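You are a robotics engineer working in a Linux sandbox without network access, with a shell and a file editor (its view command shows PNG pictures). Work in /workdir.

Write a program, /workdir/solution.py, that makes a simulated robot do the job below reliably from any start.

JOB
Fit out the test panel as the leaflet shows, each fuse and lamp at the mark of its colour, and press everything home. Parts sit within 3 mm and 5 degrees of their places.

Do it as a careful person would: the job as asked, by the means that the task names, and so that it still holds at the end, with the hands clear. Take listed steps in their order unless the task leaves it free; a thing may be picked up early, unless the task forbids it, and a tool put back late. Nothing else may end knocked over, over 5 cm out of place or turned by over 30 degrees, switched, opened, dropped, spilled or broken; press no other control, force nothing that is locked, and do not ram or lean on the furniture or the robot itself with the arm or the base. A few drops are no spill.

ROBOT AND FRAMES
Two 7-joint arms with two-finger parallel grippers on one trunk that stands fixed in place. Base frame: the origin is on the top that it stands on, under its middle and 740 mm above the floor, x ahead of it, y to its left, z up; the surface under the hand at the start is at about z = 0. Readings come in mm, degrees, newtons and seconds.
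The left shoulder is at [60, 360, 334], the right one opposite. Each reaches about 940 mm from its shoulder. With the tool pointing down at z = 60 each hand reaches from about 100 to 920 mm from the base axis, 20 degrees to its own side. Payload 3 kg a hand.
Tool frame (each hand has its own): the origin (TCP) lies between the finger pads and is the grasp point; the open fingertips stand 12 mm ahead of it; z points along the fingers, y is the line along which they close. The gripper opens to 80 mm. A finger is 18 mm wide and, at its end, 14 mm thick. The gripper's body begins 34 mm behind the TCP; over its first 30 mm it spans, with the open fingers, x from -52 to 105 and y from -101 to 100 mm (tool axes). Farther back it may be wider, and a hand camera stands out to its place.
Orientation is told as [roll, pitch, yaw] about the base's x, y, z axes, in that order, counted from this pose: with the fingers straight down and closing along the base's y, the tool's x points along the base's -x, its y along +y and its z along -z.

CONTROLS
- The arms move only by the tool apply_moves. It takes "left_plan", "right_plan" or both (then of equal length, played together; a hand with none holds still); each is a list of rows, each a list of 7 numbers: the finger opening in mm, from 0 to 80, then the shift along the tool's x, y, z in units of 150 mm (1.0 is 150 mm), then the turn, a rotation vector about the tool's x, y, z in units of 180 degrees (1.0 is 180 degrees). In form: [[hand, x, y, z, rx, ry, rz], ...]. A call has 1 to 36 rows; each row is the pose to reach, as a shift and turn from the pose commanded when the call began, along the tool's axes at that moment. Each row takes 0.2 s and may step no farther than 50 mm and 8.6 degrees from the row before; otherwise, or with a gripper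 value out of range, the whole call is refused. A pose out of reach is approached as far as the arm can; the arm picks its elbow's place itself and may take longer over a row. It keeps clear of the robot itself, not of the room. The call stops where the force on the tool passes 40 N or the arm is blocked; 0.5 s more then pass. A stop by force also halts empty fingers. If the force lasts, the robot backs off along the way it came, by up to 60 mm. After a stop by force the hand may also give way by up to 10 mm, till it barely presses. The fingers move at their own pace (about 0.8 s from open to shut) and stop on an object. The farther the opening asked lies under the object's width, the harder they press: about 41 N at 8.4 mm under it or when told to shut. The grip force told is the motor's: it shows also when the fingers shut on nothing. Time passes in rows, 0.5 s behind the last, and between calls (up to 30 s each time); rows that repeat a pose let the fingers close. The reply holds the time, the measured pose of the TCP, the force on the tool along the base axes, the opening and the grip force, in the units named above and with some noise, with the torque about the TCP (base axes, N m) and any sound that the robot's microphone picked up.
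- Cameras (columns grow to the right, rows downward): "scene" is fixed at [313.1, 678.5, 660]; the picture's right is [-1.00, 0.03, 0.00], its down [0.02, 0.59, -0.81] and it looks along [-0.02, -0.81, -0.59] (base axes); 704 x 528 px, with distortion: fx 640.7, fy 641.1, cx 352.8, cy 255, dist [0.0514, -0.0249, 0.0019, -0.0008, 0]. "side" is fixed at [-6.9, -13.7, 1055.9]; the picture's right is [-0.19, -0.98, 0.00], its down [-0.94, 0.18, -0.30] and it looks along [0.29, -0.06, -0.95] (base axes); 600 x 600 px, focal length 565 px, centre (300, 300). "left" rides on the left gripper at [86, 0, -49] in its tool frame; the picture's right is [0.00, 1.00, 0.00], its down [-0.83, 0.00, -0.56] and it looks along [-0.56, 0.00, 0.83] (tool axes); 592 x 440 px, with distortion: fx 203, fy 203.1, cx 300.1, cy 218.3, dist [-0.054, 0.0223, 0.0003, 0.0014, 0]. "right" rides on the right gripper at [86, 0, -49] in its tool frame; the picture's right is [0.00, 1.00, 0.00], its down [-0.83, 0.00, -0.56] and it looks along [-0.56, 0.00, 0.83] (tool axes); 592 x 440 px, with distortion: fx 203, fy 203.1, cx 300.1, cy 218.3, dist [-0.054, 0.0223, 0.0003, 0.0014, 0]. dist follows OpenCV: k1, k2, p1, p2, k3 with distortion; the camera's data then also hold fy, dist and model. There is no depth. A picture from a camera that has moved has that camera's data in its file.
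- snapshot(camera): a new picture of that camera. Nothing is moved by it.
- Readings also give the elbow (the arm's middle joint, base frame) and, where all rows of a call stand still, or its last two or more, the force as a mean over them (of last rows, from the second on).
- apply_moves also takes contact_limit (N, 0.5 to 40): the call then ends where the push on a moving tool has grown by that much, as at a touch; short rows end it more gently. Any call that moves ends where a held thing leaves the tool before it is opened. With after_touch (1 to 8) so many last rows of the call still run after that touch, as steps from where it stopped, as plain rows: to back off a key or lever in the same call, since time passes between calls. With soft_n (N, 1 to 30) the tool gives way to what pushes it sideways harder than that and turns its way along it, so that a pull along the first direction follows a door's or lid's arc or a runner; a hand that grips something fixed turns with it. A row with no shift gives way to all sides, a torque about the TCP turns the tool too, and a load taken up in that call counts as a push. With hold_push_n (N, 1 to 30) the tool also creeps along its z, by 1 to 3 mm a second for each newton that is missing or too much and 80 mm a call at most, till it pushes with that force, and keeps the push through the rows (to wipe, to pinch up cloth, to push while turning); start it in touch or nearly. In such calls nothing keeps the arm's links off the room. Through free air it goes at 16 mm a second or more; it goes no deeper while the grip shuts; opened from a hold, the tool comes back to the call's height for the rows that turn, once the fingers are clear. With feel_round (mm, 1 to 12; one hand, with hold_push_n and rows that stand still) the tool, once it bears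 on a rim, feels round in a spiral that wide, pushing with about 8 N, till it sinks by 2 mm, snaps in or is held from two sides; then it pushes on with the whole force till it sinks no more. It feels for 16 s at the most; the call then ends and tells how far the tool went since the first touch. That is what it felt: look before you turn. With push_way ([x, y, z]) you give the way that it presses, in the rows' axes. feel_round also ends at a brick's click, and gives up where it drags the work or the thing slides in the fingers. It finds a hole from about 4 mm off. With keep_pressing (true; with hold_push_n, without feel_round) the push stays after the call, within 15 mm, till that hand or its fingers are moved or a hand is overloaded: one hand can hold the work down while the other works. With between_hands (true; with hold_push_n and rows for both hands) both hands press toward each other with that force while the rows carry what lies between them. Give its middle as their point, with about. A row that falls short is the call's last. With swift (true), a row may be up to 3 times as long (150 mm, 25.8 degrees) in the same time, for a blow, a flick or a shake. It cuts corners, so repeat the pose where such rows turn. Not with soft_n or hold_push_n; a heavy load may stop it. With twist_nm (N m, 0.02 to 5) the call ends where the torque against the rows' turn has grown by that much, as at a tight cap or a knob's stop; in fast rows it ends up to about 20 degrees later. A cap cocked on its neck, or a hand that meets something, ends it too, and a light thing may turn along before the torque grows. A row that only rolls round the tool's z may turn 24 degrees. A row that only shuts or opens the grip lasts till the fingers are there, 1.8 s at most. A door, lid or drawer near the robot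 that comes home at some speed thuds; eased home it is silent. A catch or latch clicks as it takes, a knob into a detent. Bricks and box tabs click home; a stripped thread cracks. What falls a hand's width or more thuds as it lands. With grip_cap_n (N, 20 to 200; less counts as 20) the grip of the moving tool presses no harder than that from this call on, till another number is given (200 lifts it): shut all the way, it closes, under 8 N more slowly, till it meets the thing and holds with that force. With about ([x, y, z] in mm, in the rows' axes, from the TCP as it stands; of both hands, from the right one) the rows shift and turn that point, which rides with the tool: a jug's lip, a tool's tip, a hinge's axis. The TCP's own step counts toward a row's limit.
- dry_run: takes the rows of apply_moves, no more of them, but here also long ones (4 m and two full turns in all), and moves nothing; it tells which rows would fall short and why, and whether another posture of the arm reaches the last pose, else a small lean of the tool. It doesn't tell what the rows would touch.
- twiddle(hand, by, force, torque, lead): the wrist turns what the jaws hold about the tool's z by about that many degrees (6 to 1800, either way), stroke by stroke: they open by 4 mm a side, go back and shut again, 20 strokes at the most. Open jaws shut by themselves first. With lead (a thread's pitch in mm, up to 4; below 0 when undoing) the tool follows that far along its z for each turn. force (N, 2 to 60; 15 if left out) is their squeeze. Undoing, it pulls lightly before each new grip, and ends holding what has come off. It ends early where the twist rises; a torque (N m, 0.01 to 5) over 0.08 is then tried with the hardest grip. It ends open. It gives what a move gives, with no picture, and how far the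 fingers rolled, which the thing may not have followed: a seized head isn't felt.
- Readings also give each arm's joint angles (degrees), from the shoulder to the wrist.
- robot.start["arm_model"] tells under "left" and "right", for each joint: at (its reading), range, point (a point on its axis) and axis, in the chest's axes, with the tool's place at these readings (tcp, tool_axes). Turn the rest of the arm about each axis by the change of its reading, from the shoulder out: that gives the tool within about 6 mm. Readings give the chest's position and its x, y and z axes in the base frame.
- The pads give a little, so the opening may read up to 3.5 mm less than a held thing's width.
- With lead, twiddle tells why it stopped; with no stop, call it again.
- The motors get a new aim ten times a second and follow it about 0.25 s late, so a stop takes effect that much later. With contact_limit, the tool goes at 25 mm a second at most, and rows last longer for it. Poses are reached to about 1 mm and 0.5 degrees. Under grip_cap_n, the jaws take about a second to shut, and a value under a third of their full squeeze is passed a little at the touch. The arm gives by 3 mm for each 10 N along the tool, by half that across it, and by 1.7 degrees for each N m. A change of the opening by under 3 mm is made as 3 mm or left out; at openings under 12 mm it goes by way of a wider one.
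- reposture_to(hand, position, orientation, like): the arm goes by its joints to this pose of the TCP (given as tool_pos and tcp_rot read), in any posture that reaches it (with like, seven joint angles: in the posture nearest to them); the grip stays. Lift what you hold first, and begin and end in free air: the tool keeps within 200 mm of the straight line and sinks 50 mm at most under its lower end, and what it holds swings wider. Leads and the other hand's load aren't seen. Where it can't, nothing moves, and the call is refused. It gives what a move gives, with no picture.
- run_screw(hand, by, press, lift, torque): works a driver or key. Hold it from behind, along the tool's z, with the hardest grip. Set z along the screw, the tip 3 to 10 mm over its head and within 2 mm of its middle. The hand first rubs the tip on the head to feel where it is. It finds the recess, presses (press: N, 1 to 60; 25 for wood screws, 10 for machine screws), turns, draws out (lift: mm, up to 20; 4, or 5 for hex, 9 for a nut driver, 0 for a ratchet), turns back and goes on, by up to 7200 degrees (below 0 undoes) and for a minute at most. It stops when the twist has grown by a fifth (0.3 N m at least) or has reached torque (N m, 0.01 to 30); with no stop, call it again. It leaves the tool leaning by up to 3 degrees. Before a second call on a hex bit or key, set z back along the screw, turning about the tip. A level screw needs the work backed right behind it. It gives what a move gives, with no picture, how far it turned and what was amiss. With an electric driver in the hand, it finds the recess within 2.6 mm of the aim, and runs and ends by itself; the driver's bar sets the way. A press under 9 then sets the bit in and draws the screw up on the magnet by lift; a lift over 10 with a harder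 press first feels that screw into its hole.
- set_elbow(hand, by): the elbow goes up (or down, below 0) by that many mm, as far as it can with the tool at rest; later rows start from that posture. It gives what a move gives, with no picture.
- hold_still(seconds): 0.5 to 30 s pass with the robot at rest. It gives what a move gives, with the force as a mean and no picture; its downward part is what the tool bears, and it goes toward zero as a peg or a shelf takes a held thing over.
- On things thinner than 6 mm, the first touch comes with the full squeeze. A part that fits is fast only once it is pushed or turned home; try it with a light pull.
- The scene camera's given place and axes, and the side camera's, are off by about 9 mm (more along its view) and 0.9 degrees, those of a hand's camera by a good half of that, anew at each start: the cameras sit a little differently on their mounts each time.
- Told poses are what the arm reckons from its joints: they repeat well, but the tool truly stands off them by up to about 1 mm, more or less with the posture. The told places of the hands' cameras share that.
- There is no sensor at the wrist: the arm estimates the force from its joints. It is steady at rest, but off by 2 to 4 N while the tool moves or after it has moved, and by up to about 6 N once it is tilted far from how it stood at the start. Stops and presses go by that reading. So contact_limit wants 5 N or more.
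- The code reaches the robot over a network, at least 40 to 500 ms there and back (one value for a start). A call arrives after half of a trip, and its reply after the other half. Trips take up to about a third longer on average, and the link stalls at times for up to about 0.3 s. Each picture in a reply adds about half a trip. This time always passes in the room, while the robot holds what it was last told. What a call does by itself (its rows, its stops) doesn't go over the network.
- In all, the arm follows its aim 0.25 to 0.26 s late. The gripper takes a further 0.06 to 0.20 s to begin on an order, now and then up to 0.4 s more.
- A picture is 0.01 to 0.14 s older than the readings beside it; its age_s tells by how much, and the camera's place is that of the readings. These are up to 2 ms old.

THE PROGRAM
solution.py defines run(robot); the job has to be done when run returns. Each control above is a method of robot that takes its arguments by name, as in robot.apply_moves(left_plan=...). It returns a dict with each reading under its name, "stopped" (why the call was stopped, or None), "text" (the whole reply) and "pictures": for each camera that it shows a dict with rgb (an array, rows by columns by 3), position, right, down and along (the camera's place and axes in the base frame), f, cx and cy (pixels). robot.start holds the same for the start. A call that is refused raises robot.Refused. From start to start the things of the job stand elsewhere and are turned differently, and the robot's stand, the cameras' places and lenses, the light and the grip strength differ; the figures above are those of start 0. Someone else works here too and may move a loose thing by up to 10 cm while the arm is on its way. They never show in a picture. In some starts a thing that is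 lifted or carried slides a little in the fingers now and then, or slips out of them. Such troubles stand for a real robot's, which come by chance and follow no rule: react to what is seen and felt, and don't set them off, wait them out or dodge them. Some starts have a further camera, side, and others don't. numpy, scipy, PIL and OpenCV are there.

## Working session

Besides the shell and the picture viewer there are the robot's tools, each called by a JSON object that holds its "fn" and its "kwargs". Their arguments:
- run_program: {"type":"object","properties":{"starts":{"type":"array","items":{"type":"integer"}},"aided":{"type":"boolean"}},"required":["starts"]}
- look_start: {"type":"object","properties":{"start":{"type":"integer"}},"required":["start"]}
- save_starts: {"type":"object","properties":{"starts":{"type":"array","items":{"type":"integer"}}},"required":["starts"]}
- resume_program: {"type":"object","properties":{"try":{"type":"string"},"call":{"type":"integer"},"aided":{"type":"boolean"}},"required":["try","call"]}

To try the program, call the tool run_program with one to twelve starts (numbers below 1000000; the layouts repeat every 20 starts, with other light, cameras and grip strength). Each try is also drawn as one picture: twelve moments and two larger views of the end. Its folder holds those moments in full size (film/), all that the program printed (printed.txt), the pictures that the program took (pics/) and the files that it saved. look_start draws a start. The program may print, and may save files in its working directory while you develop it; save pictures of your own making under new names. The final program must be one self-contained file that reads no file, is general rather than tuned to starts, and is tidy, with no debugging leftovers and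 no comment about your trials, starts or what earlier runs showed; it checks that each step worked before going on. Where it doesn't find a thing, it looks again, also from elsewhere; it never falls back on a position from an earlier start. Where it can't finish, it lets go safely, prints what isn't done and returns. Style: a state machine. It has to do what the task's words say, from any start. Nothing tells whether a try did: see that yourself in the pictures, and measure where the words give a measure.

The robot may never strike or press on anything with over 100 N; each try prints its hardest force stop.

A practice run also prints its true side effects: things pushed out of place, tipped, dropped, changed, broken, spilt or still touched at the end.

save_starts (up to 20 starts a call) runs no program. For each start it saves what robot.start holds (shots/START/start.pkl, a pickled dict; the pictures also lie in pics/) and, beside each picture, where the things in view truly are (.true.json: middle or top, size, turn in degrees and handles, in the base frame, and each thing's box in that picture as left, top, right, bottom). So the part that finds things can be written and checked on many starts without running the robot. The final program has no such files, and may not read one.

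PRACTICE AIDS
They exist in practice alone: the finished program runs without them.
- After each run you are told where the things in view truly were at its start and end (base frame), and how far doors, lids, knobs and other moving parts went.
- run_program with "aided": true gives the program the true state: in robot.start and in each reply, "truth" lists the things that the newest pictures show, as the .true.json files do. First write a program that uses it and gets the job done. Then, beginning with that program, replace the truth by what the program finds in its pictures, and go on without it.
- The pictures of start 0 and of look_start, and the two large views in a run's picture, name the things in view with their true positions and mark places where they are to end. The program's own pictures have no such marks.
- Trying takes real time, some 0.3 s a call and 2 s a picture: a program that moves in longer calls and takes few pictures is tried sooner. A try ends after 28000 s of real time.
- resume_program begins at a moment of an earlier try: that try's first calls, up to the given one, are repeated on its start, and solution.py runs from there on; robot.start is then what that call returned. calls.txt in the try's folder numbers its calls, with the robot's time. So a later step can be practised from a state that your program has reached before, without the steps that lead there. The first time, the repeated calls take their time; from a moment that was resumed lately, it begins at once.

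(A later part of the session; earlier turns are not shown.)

{"fn": "run_program", "kwargs": {"starts": [2,3,4,5,6,7], "aided": true}}

```text
start 2: the program ran to its end; ended at 376 s after 236 calls; force stops 0; side effects: none; picture: runs/009_start2/film.png
truly, at the start (base frame, mm): big can capacitor middle [325.0, -355.0, 47.0], turned -90.0 degrees; small can capacitor middle [325.0, -435.0, 41.0], turned -90.0 degrees; red fuse middle [280.0, 159.0, 24.0], turned -90.0 degrees; yellow fuse middle [280.0, 94.0, 24.0], turned -90.0 degrees; blue fuse middle [280.0, 224.0, 24.0], turned -90.0 degrees; porcelain fuse cover middle [400.0, 225.0, 33.0], turned -90.0 degrees; porcelain fuse cover middle [400.0, 160.0, 33.0], turned -90.0 degrees; porcelain fuse cover middle [400.0, 95.0, 33.0], turned -90.0 degrees; red pilot lamp middle [205.0, 95.0, 31.0], turned -90.0 degrees; yellow pilot lamp middle [205.0, 225.0, 31.0], turned -90.0 degrees; blue pilot lamp middle [205.0, 160.0, 31.0], turned -90.0 degrees; mushroom knob middle [410.0, -395.0, 25.0], turned -90.0 degrees; plug-in relay middle [235.0, -355.0, 40.0], turned -90.0 degrees; plug-in relay middle [235.0, -435.0, 40.0], turned -90.0 degrees; test panel leaflet middle [599.0, -112.0, 133.0], turned -91.0 degrees
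truly, at the end (base frame, mm): big can capacitor middle [339.0, -178.0, 71.0], turned -90.0 degrees; small can capacitor middle [339.0, -242.0, 65.0], turned -90.0 degrees; red fuse middle [240.0, 2.0, 56.0], turned -90.0 degrees; yellow fuse middle [241.0, -56.0, 56.0], turned -90.0 degrees; porcelain fuse cover middle [240.0, 2.0, 57.0], turned -90.0 degrees; porcelain fuse cover middle [240.0, -56.0, 57.0], turned -90.0 degrees; porcelain fuse cover middle [240.0, -114.0, 59.0], turned -90.0 degrees; red pilot lamp middle [338.0, 2.0, 56.0], turned -91.0 degrees; yellow pilot lamp middle [338.0, -56.0, 56.0], turned -91.0 degrees; blue pilot lamp middle [338.0, -114.0, 56.0], turned -90.0 degrees; mushroom knob middle [278.0, -210.0, 59.0], turned -90.0 degrees; plug-in relay middle [218.0, -178.0, 65.0], turned -90.0 degrees; plug-in relay middle [218.0, -242.0, 65.0], turned -90.0 degrees; test panel middle [280.0, -120.0, 36.0], turned -90.0 degrees; panel parts board middle [325.0, -120.0, 13.0], turned -90.0 degrees; test panel leaflet middle [599.0, -112.0, 133.0], turned -91.0 degrees
 -12.1] (-90.0, 1) 20.8 off [ 0.2 -0.2]
touch [0.4 0.4 1.3] [ 4.1 -1.5  0.9] 202.1
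   ! ['heard: snap']
push [ 0.3  0.6 -0.4] [ 1.8  0.8 19.7] 205.2 [-0.2, 24.9, 0.0]
end ([338.0, -114.0, 56.0], -90.0, 0, [37.0, 75.0]) ([280.0, -120.0, 36.0], -90.0)
===== yellow pilot
rel [  0.   -0.2 -12.7] (-90.0, 0) 20.8 | [ -0.3  -1.  -11.8] (-90.0, 0) 20.8 | [  0.   -0.9 -12.3] (-90.0, 0) 20.8 off [-0.3  0.1]
touch [0.6 0.2 1.1] [ 2.6 -2.3  2.7] 229.7
   ! ['heard: snap']
push [0.7 0.2 0.1] [ 0.1  0.6 20.3] 232.9 [-0.1, 25.1, -0.2]
end ([338.0, -56.0, 56.0], -90.0, 0, [37.0, 75.0]) ([280.0, -120.0, 36.0], -90.0)
===== small can
rel [ -0.4   0.7 -12.6] (-90.0, 0) 25.2 | [ -0.4  -0.2 -12.9] (-90.0, 1) 25.2 | [ -0.3  -0.4 -12.6] (-90.0, 0) 25.2 off [-0.2 -0.2]
touch [0.5 0.  0.3] [ 0.  -0.8  1. ] 260.1
push [ 1.3  0.  -0.4] [-2.4 -2.  20. ] 263.3 [0.1, 14.7, 0.0]
end ([339.0, -242.0, 65.0], -90.0, 0, [36.0, 94.0]) ([280.0, -120.0, 36.0], -90.0)
===== big can
rel [  0.3   0.  -17.2] (-90.0, 0) 34.4 | [  0.2   0.2 -17.4] (-90.0, 0) 34.4 | [  0.6  -0.2 -17.3] (-90.0, 0) 34.4 off [ 0.3 -0. ]
touch [-0.3 -0.4  0.5] [ 0.1 -1.2 -0.5] 286.2
push [-0.3 -0.3  0.2] [-2.8 -1.5 19.9] 289.3 [0.3, 14.8, 0.1]
end ([339.0, -178.0, 71.0], -90.0, 0, [36.0, 106.0]) ([280.0, -120.0, 36.0], -90.0)
===== knob
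rel [  0.    0.5 -11.8] (-90.0, 0) 30.0 | [  0.2   0.2 -11.7] (-90.0, 0) 30.0 | [  0.    0.  -11.2] (-90.0, 0) 30.0 off [-0.2  0.2]
touch [ 0.1 -0.5  1.1] [-1.8 -0.6  1.3] 314.5
   ! ['heard: snap']
push [ 0.2 -0.2 -0.3] [-2.9  0.6 20. ] 317.5 [0.0, -0.2, -14.9]
end ([278.0, -210.0, 59.0], -90.0, 0, [46.0, 72.0]) ([280.0, -120.0, 36.0], -90.0)
===== relay
   ! ["right hand out of reach, approached as far as the arm can: row 4 (row 4: the arm would meet the robot's body; short by 16.0 mm and 4.0 degrees)"]
rel [  0.4  -0.2 -16.6] (-90.0, 0) 27.3 | [  0.4  -0.2 -16.8] (-90.0, 0) 27.3 | [  0.    0.  -16.6] (-90.0, 0) 27.3 off [0.3 0.1]
touch [-0.2  0.   8.3] [ 0.3 -0.4  1.2] 340.0
   ! ['heard: snap']
push [-0.6 -0.3 -0.6] [-2.4 -1.  15.1] 343.1 [0.1, 29.9, 0.2]
end ([218.0, -178.0, 65.0], -90.0, 0, [38.0, 92.0]) ([280.0, -120.0, 36.0], -90.0)
===== relay
rel [  0.2   0.5 -16.6] (-90.0, 0) 27.3 | [  0.6   0.3 -16.5] (-90.0, 1) 27.3 | [  0.6   0.1 -16.7] (-90.0, 0) 27.3 off [-0.3  0. ]
touch [0.4 0.1 9.2] [-1.   0.6  0.2] 366.2
   ! ['heard: snap']
push [ 0.6 -0.3 -0.7] [-1.5 -0.2 15.7] 369.3 [0.0, 30.5, -0.3]
end ([218.0, -242.0, 65.0], -90.0, 1, [38.0, 92.0]) ([280.0, -120.0, 36.0], -90.0)

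start 3: the program ran to its end; ended at 400 s after 243 calls; force stops 2, the hardest at 56 N; side effects: none; picture: runs/009_start3/film.png
truly, at the start (base frame, mm): big can capacitor middle [325.0, -355.0, 47.0], turned -90.0 degrees; small can capacitor middle [325.0, -435.0, 41.0], turned -90.0 degrees; red fuse middle [280.0, 159.0, 24.0], turned -90.0 degrees; yellow fuse middle [280.0, 94.0, 24.0], turned -90.0 degrees; blue fuse middle [280.0, 224.0, 24.0], turned -90.0 degrees; porcelain fuse cover middle [400.0, 225.0, 33.0], turned -90.0 degrees; porcelain fuse cover middle [400.0, 160.0, 33.0], turned -90.0 degrees; porcelain fuse cover middle [400.0, 95.0, 33.0], turned -90.0 degrees; red pilot lamp middle [205.0, 95.0, 31.0], turned -90.0 degrees; yellow pilot lamp middle [205.0, 225.0, 31.0], turned -90.0 degrees; blue pilot lamp middle [205.0, 160.0, 31.0], turned -90.0 degrees; mushroom knob middle [410.0, -395.0, 25.0], turned -90.0 degrees; plug-in relay middle [235.0, -355.0, 40.0], turned -90.0 degrees; plug-in relay middle [235.0, -435.0, 40.0], turned -90.0 degrees; test panel leaflet middle [597.0, -8.0, 133.0], turned -91.0 degrees; test panel middle [280.0, -120.0, 36.0], turned -90.0 degrees
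truly, at the end (base frame, mm): big can capacitor middle [339.0, -178.0, 71.0], turned -90.0 degrees; small can capacitor middle [339.0, -242.0, 65.0], turned -90.0 degrees; red fuse middle [241.0, 2.0, 57.0], turned -90.0 degrees; yellow fuse middle [241.0, -56.0, 56.0], turned -90.0 degrees; blue fuse middle [241.0, -114.0, 56.0], turned -90.0 degrees; porcelain fuse cover middle [240.0, 2.0, 57.0], turned -90.0 degrees; porcelain fuse cover middle [240.0, -56.0, 57.0], turned -90.0 degrees; porcelain fuse cover middle [240.0, -114.0, 57.0], turned -90.0 degrees; red pilot lamp middle [338.0, 2.0, 56.0], turned -91.0 degrees; yellow pilot lamp middle [338.0, -56.0, 56.0], turned -90.0 degrees; blue pilot lamp middle [338.0, -114.0, 56.0], turned -90.0 degrees; mushroom knob middle [278.0, -210.0, 59.0], turned -90.0 degrees; plug-in relay middle [219.0, -177.0, 66.0], turned -90.0 degrees; plug-in relay middle [219.0, -242.0, 65.0], turned -90.0 degrees; test panel leaflet middle [597.0, -8.0, 133.0], turned -91.0 degrees; test panel middle [280.0, -120.0, 36.0], turned -90.0 degrees
, 0) 30.1 | [  0.8   0.1 -11.8] (-91.0, 1) 30.1 | [  0.3  -1.3 -11.5] (-91.0, 1) 30.1 off [ 0.2 -0.2]
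touch [0.8 0.1 8.7] [ 0.1 -1.7  2.9] 326.0
   ! ['heard: snap']
push [ 0.1  0.9 -0.6] [-1.2  0.  16.7] 329.1 [0.0, 0.2, -15.1]
end ([278.0, -210.0, 59.0], -90.0, 0, [46.0, 72.0]) ([280.0, -120.0, 36.0], -90.0)
===== relay
   ! ['stops so far: 1, the hardest at 47 N']
   ! ['stops so far: 2, the hardest at 56 N']
rel [  0.1  -0.9 -17.1] (-90.0, 0) 27.2 | [  1.   -0.9 -37.8] (-90.0, 1) 26.4 | [  0.5  -1.  -34.9] (-90.0, 2) 26.7 off [0.2 0.2]
   ! ['stops so far: 2, the hardest at 56 N']
touch [ 1.2 -0.3 27.9] [ 2.1 -2.6  8.1] 351.1
   ! ['stops so far: 2, the hardest at 56 N']
push [ 1.4 -0.2 27.9] [-0.6 -3.  20.6] 354.2 [-0.2, 30.3, -0.1]
   ! ['stops so far: 2, the hardest at 56 N']
   ! ['the right tool went since the first touch: [-0.1, 2.2, -9.5]', 'stops so far: 2, the hardest at 56 N']
feel [ 1.3  2.2 18.4] [ 2.5 -1.6 11.6] 362.2
   ! ['stops so far: 2, the hardest at 56 N']
   ! ['stops so far: 2, the hardest at 56 N']
end ([219.0, -177.0, 66.0], -90.0, 4, [38.0, 94.0]) ([280.0, -120.0, 36.0], -90.0)
===== relay
   ! ['stops so far: 2, the hardest at 56 N']
   ! ['stops so far: 2, the hardest at 56 N']
   ! ['stops so far: 2, the hardest at 56 N']
   ! ['stops so far: 2, the hardest at 56 N']
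   ! ['stops so far: 2, the hardest at 56 N']
   ! ['stops so far: 2, the hardest at 56 N']
   ! ['stops so far: 2, the hardest at 56 N']
   ! ['stops so far: 2, the hardest at 56 N']
   ! ['stops so far: 2, the hardest at 56 N']
   ! ['stops so far: 2, the hardest at 56 N']
   ! ['stops so far: 2, the hardest at 56 N']
   ! ['stops so far: 2, the hardest at 56 N']
rel [ -0.1  -0.3 -16.7] (-90.0, 0) 27.2 | [  0.2  -0.4 -17.5] (-90.0, 0) 27.2 | [  1.1  -0.8 -16.7] (-90.0, 0) 27.2 off [0.2 0.2]
   ! ['stops so far: 2, the hardest at 56 N']
touch [ 0.8 -0.8 10.4] [ 1.5 -3.3  3.8] 383.7
   ! ['stops so far: 2, the hardest at 56 N']
push [ 0.8 -0.8 10.4] [-1.3 -3.7 20.2] 386.8 [0.2, 30.2, -0.1]
   ! ['stops so far: 2, the hardest at 56 N']
   ! ['the right tool went since the first touch: [-0.5, 1.2, -10.1]', 'heard: snap', 'stops so far: 2, the hardest at 56 N']
feel [0.  0.5 0.1] [ 2.  -1.1 12.9] 393.0
   ! ['stops so far: 2, the hardest at 56 N']
   ! ['stops so far: 2, the hardest at 56 N']
end ([219.0, -242.0, 65.0], -90.0, 1, [38.0, 92.0]) ([280.0, -120.0, 36.0], -90.0)
   ! ['stops so far: 2, the hardest at 56 N']
   ! ['stops so far: 2, the hardest at 56 N']

start 4: the program ran to its end; ended at 352 s after 237 calls; force stops 0; side effects: none; picture: runs/009_start4/film.png
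truly, at the start (base frame, mm): big can capacitor middle [325.0, -355.0, 47.0], turned -90.0 degrees; small can capacitor middle [325.0, -435.0, 41.0], turned -90.0 degrees; red fuse middle [280.0, 159.0, 24.0], turned -90.0 degrees; yellow fuse middle [280.0, 94.0, 24.0], turned -90.0 degrees; blue fuse middle [280.0, 224.0, 24.0], turned -90.0 degrees; porcelain fuse cover middle [400.0, 225.0, 33.0], turned -90.0 degrees; porcelain fuse cover middle [400.0, 160.0, 33.0], turned -90.0 degrees; porcelain fuse cover middle [400.0, 95.0, 33.0], turned -90.0 degrees; red pilot lamp middle [205.0, 95.0, 31.0], turned -90.0 degrees; yellow pilot lamp middle [205.0, 225.0, 31.0], turned -90.0 degrees; blue pilot lamp middle [205.0, 160.0, 31.0], turned -90.0 degrees; mushroom knob middle [410.0, -395.0, 25.0], turned -90.0 degrees; plug-in relay middle [235.0, -355.0, 40.0], turned -90.0 degrees; plug-in relay middle [235.0, -435.0, 40.0], turned -90.0 degrees; test panel leaflet middle [601.0, -110.0, 133.0], turned -90.0 degrees; test panel middle [280.0, -120.0, 36.0], turned -90.0 degrees
truly, at the end (base frame, mm): big can capacitor middle [339.0, -178.0, 71.0], turned -91.0 degrees; small can capacitor middle [338.0, -242.0, 65.0], turned -90.0 degrees; red fuse middle [241.0, 2.0, 56.0], turned -90.0 degrees; yellow fuse middle [241.0, -56.0, 56.0], turned -90.0 degrees; blue fuse middle [241.0, -114.0, 56.0], turned -90.0 degrees; porcelain fuse cover middle [240.0, 2.0, 57.0], turned -90.0 degrees; porcelain fuse cover middle [240.0, -56.0, 57.0], turned -90.0 degrees; porcelain fuse cover middle [240.0, -114.0, 57.0], turned -90.0 degrees; red pilot lamp middle [338.0, 2.0, 56.0], turned -91.0 degrees; yellow pilot lamp middle [338.0, -56.0, 56.0], turned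 -89.0 degrees; blue pilot lamp middle [338.0, -114.0, 56.0], turned -110.0 degrees; mushroom knob middle [278.0, -210.0, 59.0], turned -90.0 degrees; plug-in relay middle [218.0, -178.0, 65.0], turned -90.0 degrees; plug-in relay middle [218.0, -242.0, 65.0], turned -90.0 degrees; test panel middle [280.0, -120.0, 36.0], turned -90.0 degrees; panel parts board middle [325.0, -120.0, 13.0], turned -90.0 degrees
3] (-111.0, 0) 20.2 | [  0.3  -0.4 -12.8] (-110.0, 0) 20.2 off [-0.   0.3]
touch [ 0.7 -0.2 12.7] [-2.7 -1.2  2.8] 187.6
   ! ['heard: snap']
push [ 0.5 -0.1  0.9] [-4.1  0.6 16.7] 190.5 [-0.5, 24.9, -0.2]
end ([338.0, -114.0, 56.0], -110.0, 0, [37.0, 75.0]) ([280.0, -120.0, 36.0], -90.0)
===== yellow pilot
rel [  0.8  -0.6 -12.6] (-90.0, 1) 20.9 | [  1.3  -0.4 -12.9] (-90.0, 1) 20.9 | [  0.7  -0.5 -13. ] (-89.0, 1) 20.9 off [0.2 0.2]
touch [-0.4 -0.3  2.2] [-3.3 -1.   4.4] 213.2
   ! ['heard: snap']
push [-0.8 -0.2  0.9] [-5.2 -0.2 20.2] 216.2 [-0.3, 24.9, 0.2]
end ([338.0, -56.0, 56.0], -89.0, 0, [37.0, 75.0]) ([280.0, -120.0, 36.0], -90.0)
===== small can
rel [ -0.4   0.8 -12.9] (-90.0, 0) 25.3 | [ -0.8   0.5 -12.8] (-89.0, 0) 25.3 | [ -0.9   0.1 -12.4] (-90.0, 0) 25.3 off [-0.3 -0.1]
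touch [ 0.7 -0.2  0.4] [-2.   0.   1.8] 240.7
push [ 1.8  0.2 -0.1] [-3.4 -0.1 19.9] 243.7 [-0.1, 15.5, -0.1]
end ([338.0, -242.0, 65.0], -90.0, 0, [36.0, 94.0]) ([280.0, -120.0, 36.0], -90.0)
===== big can
rel [  0.2   0.5 -17.6] (-90.0, 0) 34.5 | [  0.6   0.1 -17.2] (-91.0, 0) 34.5 | [  0.3   0.3 -18.2] (-91.0, 0) 34.5 off [ 0.3 -0.1]
touch [ 0.2 -0.2  0.5] [-1.5  1.7  1.2] 265.0
push [ 0.2 -0.1  0.3] [-3.6 -0.4 20.2] 268.0 [0.0, 15.0, -0.2]
end ([339.0, -178.0, 71.0], -91.0, 0, [36.0, 106.0]) ([280.0, -120.0, 36.0], -90.0)
===== knob
rel [ -0.7   0.8 -12. ] (-90.0, 0) 30.1 | [ -0.5   0.5 -11.5] (-90.0, 0) 30.1 | [ -0.4   0.5 -11.4] (-90.0, 0) 30.1 off [ 0.3 -0.1]
touch [ 0.5 -0.1  1.1] [-0.2  0.9  1.9] 291.1
   ! ['heard: snap']
push [ 0.6 -0.2 -0.2] [-1.8  0.4 20.6] 294.0 [0.1, -0.2, -14.9]
end ([278.0, -210.0, 59.0], -90.0, 0, [46.0, 72.0]) ([280.0, -120.0, 36.0], -90.0)
===== relay
rel [ -0.3   0.3 -17.4] (-90.0, 0) 27.3 | [ -0.5   0.5 -17.3] (-90.0, 0) 27.3 | [  0.    0.4 -17.4] (-90.0, 0) 27.3 off [0.  0.3]
touch [-0.1  0.6 10.3] [-0.2  0.8 -0.6] 314.3
   ! ['heard: snap']
push [0.9 0.5 0.4] [-1.5  0.7 15.1] 317.3 [-0.9, 30.1, -0.9]
end ([218.0, -178.0, 65.0], -90.0, 1, [37.0, 92.0]) ([280.0, -120.0, 36.0], -90.0)
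===== relay
rel [  0.3   0.5 -17.9] (-90.0, 0) 27.3 | [  0.7   0.8 -18.2] (-90.0, 0) 27.3 | [  0.7   0.5 -17.9] (-89.0, 1) 27.3 off [-0.3  0.1]
touch [-0.  -0.5 10.6] [0.6 1.  1.2] 338.2
push [ 0.7 -0.4  2.1] [-0.2 -0.3 16. ] 341.1 [0.3, 30.4, 0.1]
   ! ['the right tool went since the first touch: [0.0, -0.7, -1.3]', 'heard: snap']
feel [ 0.4 -1.3  0.8] [0.6 0.2 9.6] 346.2
end ([218.0, -242.0, 65.0], -90.0, 1, [37.0, 92.0]) ([280.0, -120.0, 36.0], -90.0)

start 5: the program ran to its end; ended at 362 s after 235 calls; force stops 0; side effects: none; picture: runs/009_start5/film.png
truly, at the start (base frame, mm): big can capacitor middle [325.0, -355.0, 47.0], turned -90.0 degrees; small can capacitor middle [325.0, -435.0, 41.0], turned -90.0 degrees; red fuse middle [280.0, 159.0, 24.0], turned -90.0 degrees; yellow fuse middle [280.0, 94.0, 24.0], turned -90.0 degrees; blue fuse middle [280.0, 224.0, 24.0], turned -90.0 degrees; porcelain fuse cover middle [400.0, 225.0, 33.0], turned -90.0 degrees; porcelain fuse cover middle [400.0, 160.0, 33.0], turned -90.0 degrees; porcelain fuse cover middle [400.0, 95.0, 33.0], turned -90.0 degrees; red pilot lamp middle [205.0, 95.0, 31.0], turned -90.0 degrees; yellow pilot lamp middle [205.0, 225.0, 31.0], turned -90.0 degrees; blue pilot lamp middle [205.0, 160.0, 31.0], turned -90.0 degrees; mushroom knob middle [410.0, -395.0, 25.0], turned -90.0 degrees; plug-in relay middle [235.0, -355.0, 40.0], turned -90.0 degrees; plug-in relay middle [235.0, -435.0, 40.0], turned -90.0 degrees; test panel leaflet middle [596.0, -121.0, 133.0], turned -89.0 degrees; test panel middle [280.0, -120.0, 36.0], turned -90.0 degrees
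truly, at the end (base frame, mm): big can capacitor middle [338.0, -179.0, 71.0], turned -90.0 degrees; small can capacitor middle [338.0, -242.0, 65.0], turned -90.0 degrees; red fuse middle [241.0, 2.0, 56.0], turned -90.0 degrees; yellow fuse middle [240.0, -56.0, 56.0], turned -90.0 degrees; blue fuse middle [241.0, -114.0, 57.0], turned -90.0 degrees; porcelain fuse cover middle [240.0, 2.0, 57.0], turned -90.0 degrees; porcelain fuse cover middle [240.0, -56.0, 57.0], turned -90.0 degrees; porcelain fuse cover middle [240.0, -114.0, 57.0], turned -90.0 degrees; red pilot lamp middle [338.0, 2.0, 56.0], turned -91.0 degrees; yellow pilot lamp middle [338.0, -56.0, 56.0], turned -90.0 degrees; blue pilot lamp middle [338.0, -114.0, 56.0], turned -90.0 degrees; mushroom knob middle [278.0, -210.0, 59.0], turned -91.0 degrees; plug-in relay middle [219.0, -178.0, 66.0], turned -90.0 degrees; plug-in relay middle [218.0, -242.0, 65.0], turned -90.0 degrees; test panel leaflet middle [596.0, -121.0, 133.0], turned -89.0 degrees; test panel middle [280.0, -120.0, 36.0], turned -90.0 degrees
 -91.0, 0, [37.0, 75.0]) ([280.0, -120.0, 36.0], -90.0)
===== blue pilot
rel [ -0.3   0.3 -12.5] (-90.0, 0) 20.6 | [ -0.6   0.3 -12. ] (-90.0, 0) 20.6 | [  0.2   0.4 -12.2] (-90.0, 0) 20.6 off [ 0.3 -0.1]
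touch [-0.1  0.2  1.5] [ 0.5 -0.5  1. ] 199.4
   ! ['heard: snap']
push [ 0.3 -0.2  0.2] [-2.   1.5 20.4] 202.4 [0.2, 24.9, 0.0]
end ([338.0, -114.0, 56.0], -90.0, 0, [37.0, 75.0]) ([280.0, -120.0, 36.0], -90.0)
===== yellow pilot
rel [ -0.1   0.3 -11.8] (-90.0, 0) 20.6 | [ -0.7   0.2 -12.8] (-89.0, 0) 20.6 | [ -0.5   0.  -11.5] (-90.0, 0) 20.6 off [0.3 0. ]
touch [ 0.3 -0.1  1.1] [-1.7  0.5  2.7] 226.1
   ! ['heard: snap']
push [ 0.1 -0.1  0. ] [-3.5  0.9 20.1] 229.1 [-0.2, 24.9, -0.1]
end ([338.0, -56.0, 56.0], -90.0, 0, [37.0, 75.0]) ([280.0, -120.0, 36.0], -90.0)
===== small can
rel [ -0.6  -0.7 -13.2] (-90.0, 0) 25.2 | [ -0.5  -0.7 -12.7] (-89.0, 0) 25.2 | [ -0.1  -0.6 -13. ] (-90.0, 0) 25.2 off [-0.2 -0.2]
touch [ 0.3  0.2 13.5] [ 1.6  1.6 -0.1] 253.9
push [ 0.2  1.  -0.1] [-1.8  1.4 16.2] 256.9 [-0.9, 13.9, -0.3]
end ([339.0, -242.0, 65.0], -90.0, 0, [36.0, 94.0]) ([280.0, -120.0, 36.0], -90.0)
===== big can
rel [  0.6  -1.  -16.8] (-90.0, 0) 34.6 | [  0.6  -0.7 -16.7] (-90.0, 1) 34.6 | [  1.4  -0.9 -17.2] (-90.0, 0) 34.6 off [-0.2 -0.2]
touch [-0.2  0.4 13.9] [-0.6  1.5  1.8] 278.0
push [-0.4  0.4 -0.5] [-2.8  1.  13.9] 281.0 [0.4, 14.5, -0.1]
end ([339.0, -178.0, 71.0], -90.0, 0, [36.0, 106.0]) ([280.0, -120.0, 36.0], -90.0)
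===== knob
rel [ -0.8  -0.4 -12.2] (-90.0, 0) 30.1 | [ -0.4  -0.7 -14.7] (-90.0, 0) 29.7 | [  0.1  -0.2 -14.1] (-90.0, 0) 30.1 off [-0.3 -0.1]
touch [ 0.6  0.  10.2] [-0.8  0.4 -1.6] 303.9
   ! ['heard: snap']
push [0.5 0.3 1.9] [-0.5  1.8 18.6] 306.9 [-0.6, 0.1, -15.7]
end ([278.0, -210.0, 59.0], -91.0, 0, [46.0, 72.0]) ([280.0, -120.0, 36.0], -90.0)
===== relay
rel [ -0.3   0.1 -17.5] (-90.0, 0) 27.3 | [ -0.8  -0.3 -18.1] (-90.0, 0) 27.3 | [  0.2  -0.6 -17.1] (-90.0, 0) 27.3 off [-0.3 -0.1]
touch [0.3 0.5 8.8] [-0.3  0.9  2.8] 328.0
push [1.  0.  1.9] [-0.2  0.8 15.9] 331.0 [0.3, 31.3, 0.0]
end ([219.0, -178.0, 66.0], -90.0, 1, [39.0, 94.0]) ([280.0, -120.0, 36.0], -90.0)
===== relay
rel [ -0.1  -0.2 -16.4] (-90.0, 0) 27.3 | [ -0.5  -0.2 -16.3] (-90.0, 0) 27.3 | [  0.1  -0.5 -16.1] (-90.0, 0) 27.3 off [ 0.  -0.3]
touch [-0.3  0.5  9.2] [-0.2 -0.2  1.4] 352.3
   ! ['heard: snap']
push [-0.6  0.8 -0.8] [-1.9  0.9 14.7] 355.3 [-0.4, 29.9, -0.1]
end ([218.0, -242.0, 65.0], -90.0, 0, [38.0, 92.0]) ([280.0, -120.0, 36.0], -90.0)

start 6: the program ran to its end; ended at 383 s after 237 calls; force stops 0; side effects: none; picture: runs/009_start6/film.png
truly, at the start (base frame, mm): big can capacitor middle [325.0, -355.0, 47.0], turned -90.0 degrees; small can capacitor middle [325.0, -435.0, 41.0], turned -90.0 degrees; red fuse middle [280.0, 159.0, 24.0], turned -90.0 degrees; yellow fuse middle [280.0, 94.0, 24.0], turned -90.0 degrees; blue fuse middle [280.0, 224.0, 24.0], turned -90.0 degrees; porcelain fuse cover middle [400.0, 225.0, 33.0], turned -90.0 degrees; porcelain fuse cover middle [400.0, 160.0, 33.0], turned -90.0 degrees; porcelain fuse cover middle [400.0, 95.0, 33.0], turned -90.0 degrees; red pilot lamp middle [205.0, 95.0, 31.0],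 turned -90.0 degrees; yellow pilot lamp middle [205.0, 225.0, 31.0], turned -90.0 degrees; blue pilot lamp middle [205.0, 160.0, 31.0], turned -90.0 degrees; mushroom knob middle [410.0, -395.0, 25.0], turned -90.0 degrees; plug-in relay middle [235.0, -355.0, 40.0], turned -90.0 degrees; plug-in relay middle [235.0, -435.0, 40.0], turned -90.0 degrees; test panel leaflet middle [601.0, -144.0, 133.0], turned -89.0 degrees; panel parts board middle [325.0, -120.0, 13.0], turned -90.0 degrees
truly, at the end (base frame, mm): big can capacitor middle [339.0, -178.0, 71.0], turned -91.0 degrees; small can capacitor middle [339.0, -242.0, 65.0], turned -90.0 degrees; red fuse middle [241.0, 2.0, 57.0], turned -90.0 degrees; yellow fuse middle [241.0, -56.0, 56.0], turned -90.0 degrees; blue fuse middle [241.0, -114.0, 56.0], turned -90.0 degrees; porcelain fuse cover middle [241.0, 2.0, 57.0], turned -90.0 degrees; porcelain fuse cover middle [240.0, -56.0, 57.0], turned -90.0 degrees; porcelain fuse cover middle [240.0, -114.0, 57.0], turned -90.0 degrees; red pilot lamp middle [339.0, 2.0, 56.0], turned -90.0 degrees; yellow pilot lamp middle [338.0, -56.0, 56.0], turned -90.0 degrees; blue pilot lamp middle [338.0, -114.0, 56.0], turned -90.0 degrees; mushroom knob middle [278.0, -210.0, 59.0], turned -90.0 degrees; plug-in relay middle [218.0, -177.0, 66.0], turned -90.0 degrees; plug-in relay middle [218.0, -242.0, 66.0], turned -90.0 degrees; test panel leaflet middle [601.0, -144.0, 133.0], turned -89.0 degrees; test panel middle [280.0, -120.0, 36.0], turned -90.0 degrees
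.7   0.1 -13.1] (-90.0, 1) 20.8 | [  1.    0.7 -12.8] (-90.0, 1) 20.7 off [-0.3 -0.1]
touch [-0.1  0.1  2. ] [-1.5 -0.3  0.2] 208.7
   ! ['heard: snap']
push [-0.1 -0.1  0.6] [-3.4  0.6 20.4] 211.8 [0.5, 25.0, -0.1]
end ([338.0, -114.0, 56.0], -90.0, 0, [37.0, 75.0]) ([280.0, -120.0, 36.0], -90.0)
===== yellow pilot
rel [  0.6  -0.1 -12.6] (-90.0, 0) 20.8 | [  0.8   0.4 -12.5] (-90.0, 0) 20.8 | [  0.9   0.  -12.4] (-90.0, 1) 20.8 off [-0.3 -0.1]
touch [-0.4  0.2  1.4] [-1.7 -0.5  0.6] 236.5
   ! ['heard: snap']
push [-0.4  0.1  0. ] [-4.7  1.1 20.6] 239.6 [-0.2, 25.0, -0.2]
end ([338.0, -56.0, 56.0], -90.0, 0, [37.0, 75.0]) ([280.0, -120.0, 36.0], -90.0)
===== small can
rel [  0.3   0.  -12.6] (-90.0, 0) 25.3 | [  0.7  -0.1 -13.1] (-90.0, 0) 25.3 | [  0.3   0.7 -12.1] (-90.0, 0) 25.3 off [ 0.3 -0.1]
touch [ 0.2  0.2 12.8] [-1.4 -1.4  0.7] 266.0
push [ 0.1  0.2 -0.6] [-2.6 -2.  15.8] 269.1 [-0.5, 15.0, 0.2]
end ([339.0, -242.0, 65.0], -90.0, 0, [36.0, 94.0]) ([280.0, -120.0, 36.0], -90.0)
===== big can
rel [  0.5   0.4 -17.6] (-90.0, 0) 34.5 | [  0.9  -0.3 -17.3] (-90.0, 0) 34.5 | [  0.8   0.9 -18. ] (-91.0, 0) 34.5 off [-0.2  0.2]
touch [ 0.2 -0.1  0.7] [-1.1 -1.7  1.4] 291.9
push [ 0.3 -0.1  0.6] [-4.  -2.6 19.8] 295.0 [-0.1, 14.7, -0.4]
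end ([339.0, -178.0, 71.0], -91.0, 0, [36.0, 106.0]) ([280.0, -120.0, 36.0], -90.0)
===== knob
MOVED 1 ([433.0, -330.0, 25.0], -91.0, 0, [12.0, 38.0])
MOVED 2 ([436.0, -321.0, 25.0], -91.0, 0, [12.0, 38.0])
rel [  0.2   0.6 -11.8] (-90.0, 1) 30.0 | [  0.1   0.3 -11.6] (-90.0, 0) 30.0 | [ -0.5  -0.6 -12.1] (-90.0, 1) 30.0 off [-0.2 -0.2]
touch [ 0.8 -0.1  8.4] [-1.2 -1.4 -0.5] 321.5
   ! ['heard: snap']
push [ 0.6  0.6 -0.1] [-3.1 -0.2 17.4] 324.6 [0.1, -0.2, -15.2]
end ([278.0, -210.0, 59.0], -90.0, 0, [46.0, 72.0]) ([280.0, -120.0, 36.0], -90.0)
===== relay
rel [  0.1   0.4 -16.4] (-90.0, 0) 27.1 | [  1.4   0.4 -16.2] (-90.0, 1) 27.1 | [  0.6  -0.4 -16.9] (-90.0, 0) 27.1 off [0.2 0.3]
touch [-0.6  0.4  9.1] [-0.5 -2.7  1.5] 346.8
push [-0.2  0.6  1.1] [-1.5 -2.1 15.5] 349.9 [-0.8, 30.7, -0.3]
end ([218.0, -177.0, 66.0], -90.0, 1, [39.0, 94.0]) ([280.0, -120.0, 36.0], -90.0)
===== relay
rel [ -0.1   0.8 -17. ] (-90.0, 0) 27.1 | [  0.1  -0.6 -17.2] (-90.0, 1) 27.1 | [  0.2   0.2 -16.9] (-90.0, 0) 27.1 off [ 0.3 -0.1]
touch [-0.3  0.5  8.4] [-1.6 -1.8  1.7] 372.8
   ! ['heard: snap']
push [0.2 0.2 0.9] [-2.2 -1.9 15.8] 375.9 [0.8, 30.2, 0.2]
end ([218.0, -242.0, 66.0], -90.0, 1, [39.0, 93.0]) ([280.0, -120.0, 36.0], -90.0)

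start 7: the program ran to its end; ended at 415 s after 235 calls; force stops 0; side effects: none; picture: runs/009_start7/film.png
truly, at the start (base frame, mm): big can capacitor middle [325.0, -355.0, 47.0], turned -90.0 degrees; small can capacitor middle [325.0, -435.0, 41.0], turned -90.0 degrees; red fuse middle [280.0, 159.0, 24.0], turned -90.0 degrees; yellow fuse middle [280.0, 94.0, 24.0], turned -90.0 degrees; blue fuse middle [280.0, 224.0, 24.0], turned -90.0 degrees; porcelain fuse cover middle [400.0, 225.0, 33.0], turned -90.0 degrees; porcelain fuse cover middle [400.0, 160.0, 33.0], turned -90.0 degrees; porcelain fuse cover middle [400.0, 95.0, 33.0], turned -90.0 degrees; red pilot lamp middle [205.0, 95.0, 31.0], turned -90.0 degrees; yellow pilot lamp middle [205.0, 225.0, 31.0], turned -90.0 degrees; blue pilot lamp middle [205.0, 160.0, 31.0], turned -90.0 degrees; mushroom knob middle [410.0, -395.0, 25.0], turned -90.0 degrees; plug-in relay middle [235.0, -355.0, 40.0], turned -90.0 degrees; plug-in relay middle [235.0, -435.0, 40.0], turned -90.0 degrees; test panel leaflet middle [595.0, -120.0, 133.0], turned -90.0 degrees; panel parts board middle [325.0, -120.0, 13.0], turned -90.0 degrees
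truly, at the end (base frame, mm): big can capacitor middle [338.0, -178.0, 71.0], turned -90.0 degrees; small can capacitor middle [339.0, -242.0, 65.0], turned -90.0 degrees; red fuse middle [241.0, 2.0, 56.0], turned -90.0 degrees; yellow fuse middle [241.0, -56.0, 56.0], turned -90.0 degrees; blue fuse middle [241.0, -114.0, 56.0], turned -90.0 degrees; porcelain fuse cover middle [241.0, 2.0, 57.0], turned -90.0 degrees; porcelain fuse cover middle [241.0, -56.0, 57.0], turned -90.0 degrees; porcelain fuse cover middle [240.0, -114.0, 57.0], turned -90.0 degrees; red pilot lamp middle [339.0, 2.0, 56.0], turned -92.0 degrees; yellow pilot lamp middle [339.0, -56.0, 56.0], turned -90.0 degrees; blue pilot lamp middle [338.0, -114.0, 56.0], turned -90.0 degrees; mushroom knob middle [278.0, -210.0, 59.0], turned -90.0 degrees; plug-in relay middle [218.0, -178.0, 65.0], turned -90.0 degrees; plug-in relay middle [218.0, -242.0, 65.0], turned -90.0 degrees; test panel leaflet middle [595.0, -120.0, 133.0], turned -90.0 degrees; test panel middle [280.0, -120.0, 36.0], turned -90.0 degrees
12.7] (-90.0, 0) 20.6 off [ 0.3 -0.1]
touch [ 0.1  0.  11.9] [ 1.4 -0.3 -0.4] 225.0
   ! ['heard: snap']
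push [-0.5 -0.2  0.2] [-1.6  0.9 17.5] 228.2 [0.6, 24.6, 0.2]
end ([338.0, -114.0, 56.0], -90.0, 0, [37.0, 75.0]) ([280.0, -120.0, 36.0], -90.0)
===== yellow pilot
rel [  0.5  -0.2 -13.1] (-90.0, 1) 20.6 | [  0.4   0.2 -12.4] (-90.0, 0) 20.6 | [  1.1   0.1 -12.8] (-90.0, 1) 20.6 off [0.3 0. ]
touch [ 0.3 -0.5 12.3] [ 0.9 -0.8 -0.4] 254.5
   ! ['heard: snap']
push [-0.6  0.1  0.4] [-0.4  0.4 16.8] 257.7 [-0.2, 25.1, -0.3]
end ([339.0, -56.0, 56.0], -90.0, 0, [37.0, 75.0]) ([280.0, -120.0, 36.0], -90.0)
===== small can
rel [  0.8   0.  -12.8] (-90.0, 0) 25.3 | [  1.   -0.1 -12.8] (-90.0, 0) 25.3 | [  0.9   0.2 -12.9] (-90.0, 0) 25.3 off [-0.2 -0.2]
touch [ 0.4  0.1 -0.2] [-0.1  0.7  0.6] 288.1
push [ 0.3 -0.  -0.5] [-3.2  1.  20.2] 291.3 [0.1, 14.7, 0.0]
end ([339.0, -242.0, 65.0], -90.0, 0, [36.0, 94.0]) ([280.0, -120.0, 36.0], -90.0)
===== big can
rel [ -0.7   0.4 -17.5] (-90.0, 0) 34.4 | [ -0.9   0.6 -17.5] (-89.0, 1) 34.4 | [ -0.6   0.1 -17.8] (-90.0, 0) 34.4 off [-0.2 -0.2]
touch [0.6 0.2 0.4] [-0.6  0.7  0.2] 316.8
push [1.  0.2 0.2] [-3.4  0.4 19.8] 320.1 [0.1, 14.7, 0.1]
end ([338.0, -178.0, 71.0], -90.0, 0, [36.0, 106.0]) ([280.0, -120.0, 36.0], -90.0)
===== knob
rel [ -0.4  -0.6 -11.6] (-90.0, 0) 30.1 | [  0.2   0.7 -11.3] (-90.0, 0) 30.1 | [ -0.2  -0.1 -12.4] (-90.0, 0) 30.1 off [-0.3 -0.1]
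touch [0.6 0.2 1. ] [-1.4  0.9  1.4] 347.6
   ! ['heard: snap']
push [ 0.8  0.6 -0.2] [-3.9  1.  20.6] 350.8 [0.0, -0.1, -15.0]
end ([278.0, -210.0, 59.0], -90.0, 0, [46.0, 72.0]) ([280.0, -120.0, 36.0], -90.0)
===== relay
   ! ["right hand out of reach, approached as far as the arm can: row 4 (row 4: the arm would meet the robot's body; short by 16.0 mm and 4.0 degrees)"]
rel [ -0.4  -0.4 -17.1] (-90.0, 0) 27.2 | [  0.2   0.1 -17.7] (-90.0, 0) 27.2 | [ -0.2  -0.1 -17.2] (-90.0, 0) 27.2 off [-0.3 -0.1]
touch [ 0.9  0.2 10. ] [-0.4  1.3  0.7] 375.4
   ! ['heard: snap']
push [0.8 0.3 0.2] [-1.2  3.  14.6] 378.6 [0.2, 30.0, 0.1]
end ([218.0, -178.0, 65.0], -90.0, 0, [38.0, 92.0]) ([280.0, -120.0, 36.0], -90.0)
===== relay
rel [ -0.5   0.4 -16.7] (-90.0, 0) 27.2 | [  0.5   0.1 -16.8] (-90.0, 1) 27.2 | [  0.3  -0.2 -16.9] (-90.0, 0) 27.2 off [ 0.  -0.3]
touch [ 0.2 -0.2 10. ] [-1.8  0.7 -0.9] 403.3
   ! ['heard: snap']
push [-0.   0.4 -0.5] [-4.2  1.9 15.2] 406.6 [-0.2, 30.3, 0.1]
end ([218.0, -242.0, 65.0], -90.0, 0, [38.0, 92.0]) ([280.0, -120.0, 36.0], -90.0)
```

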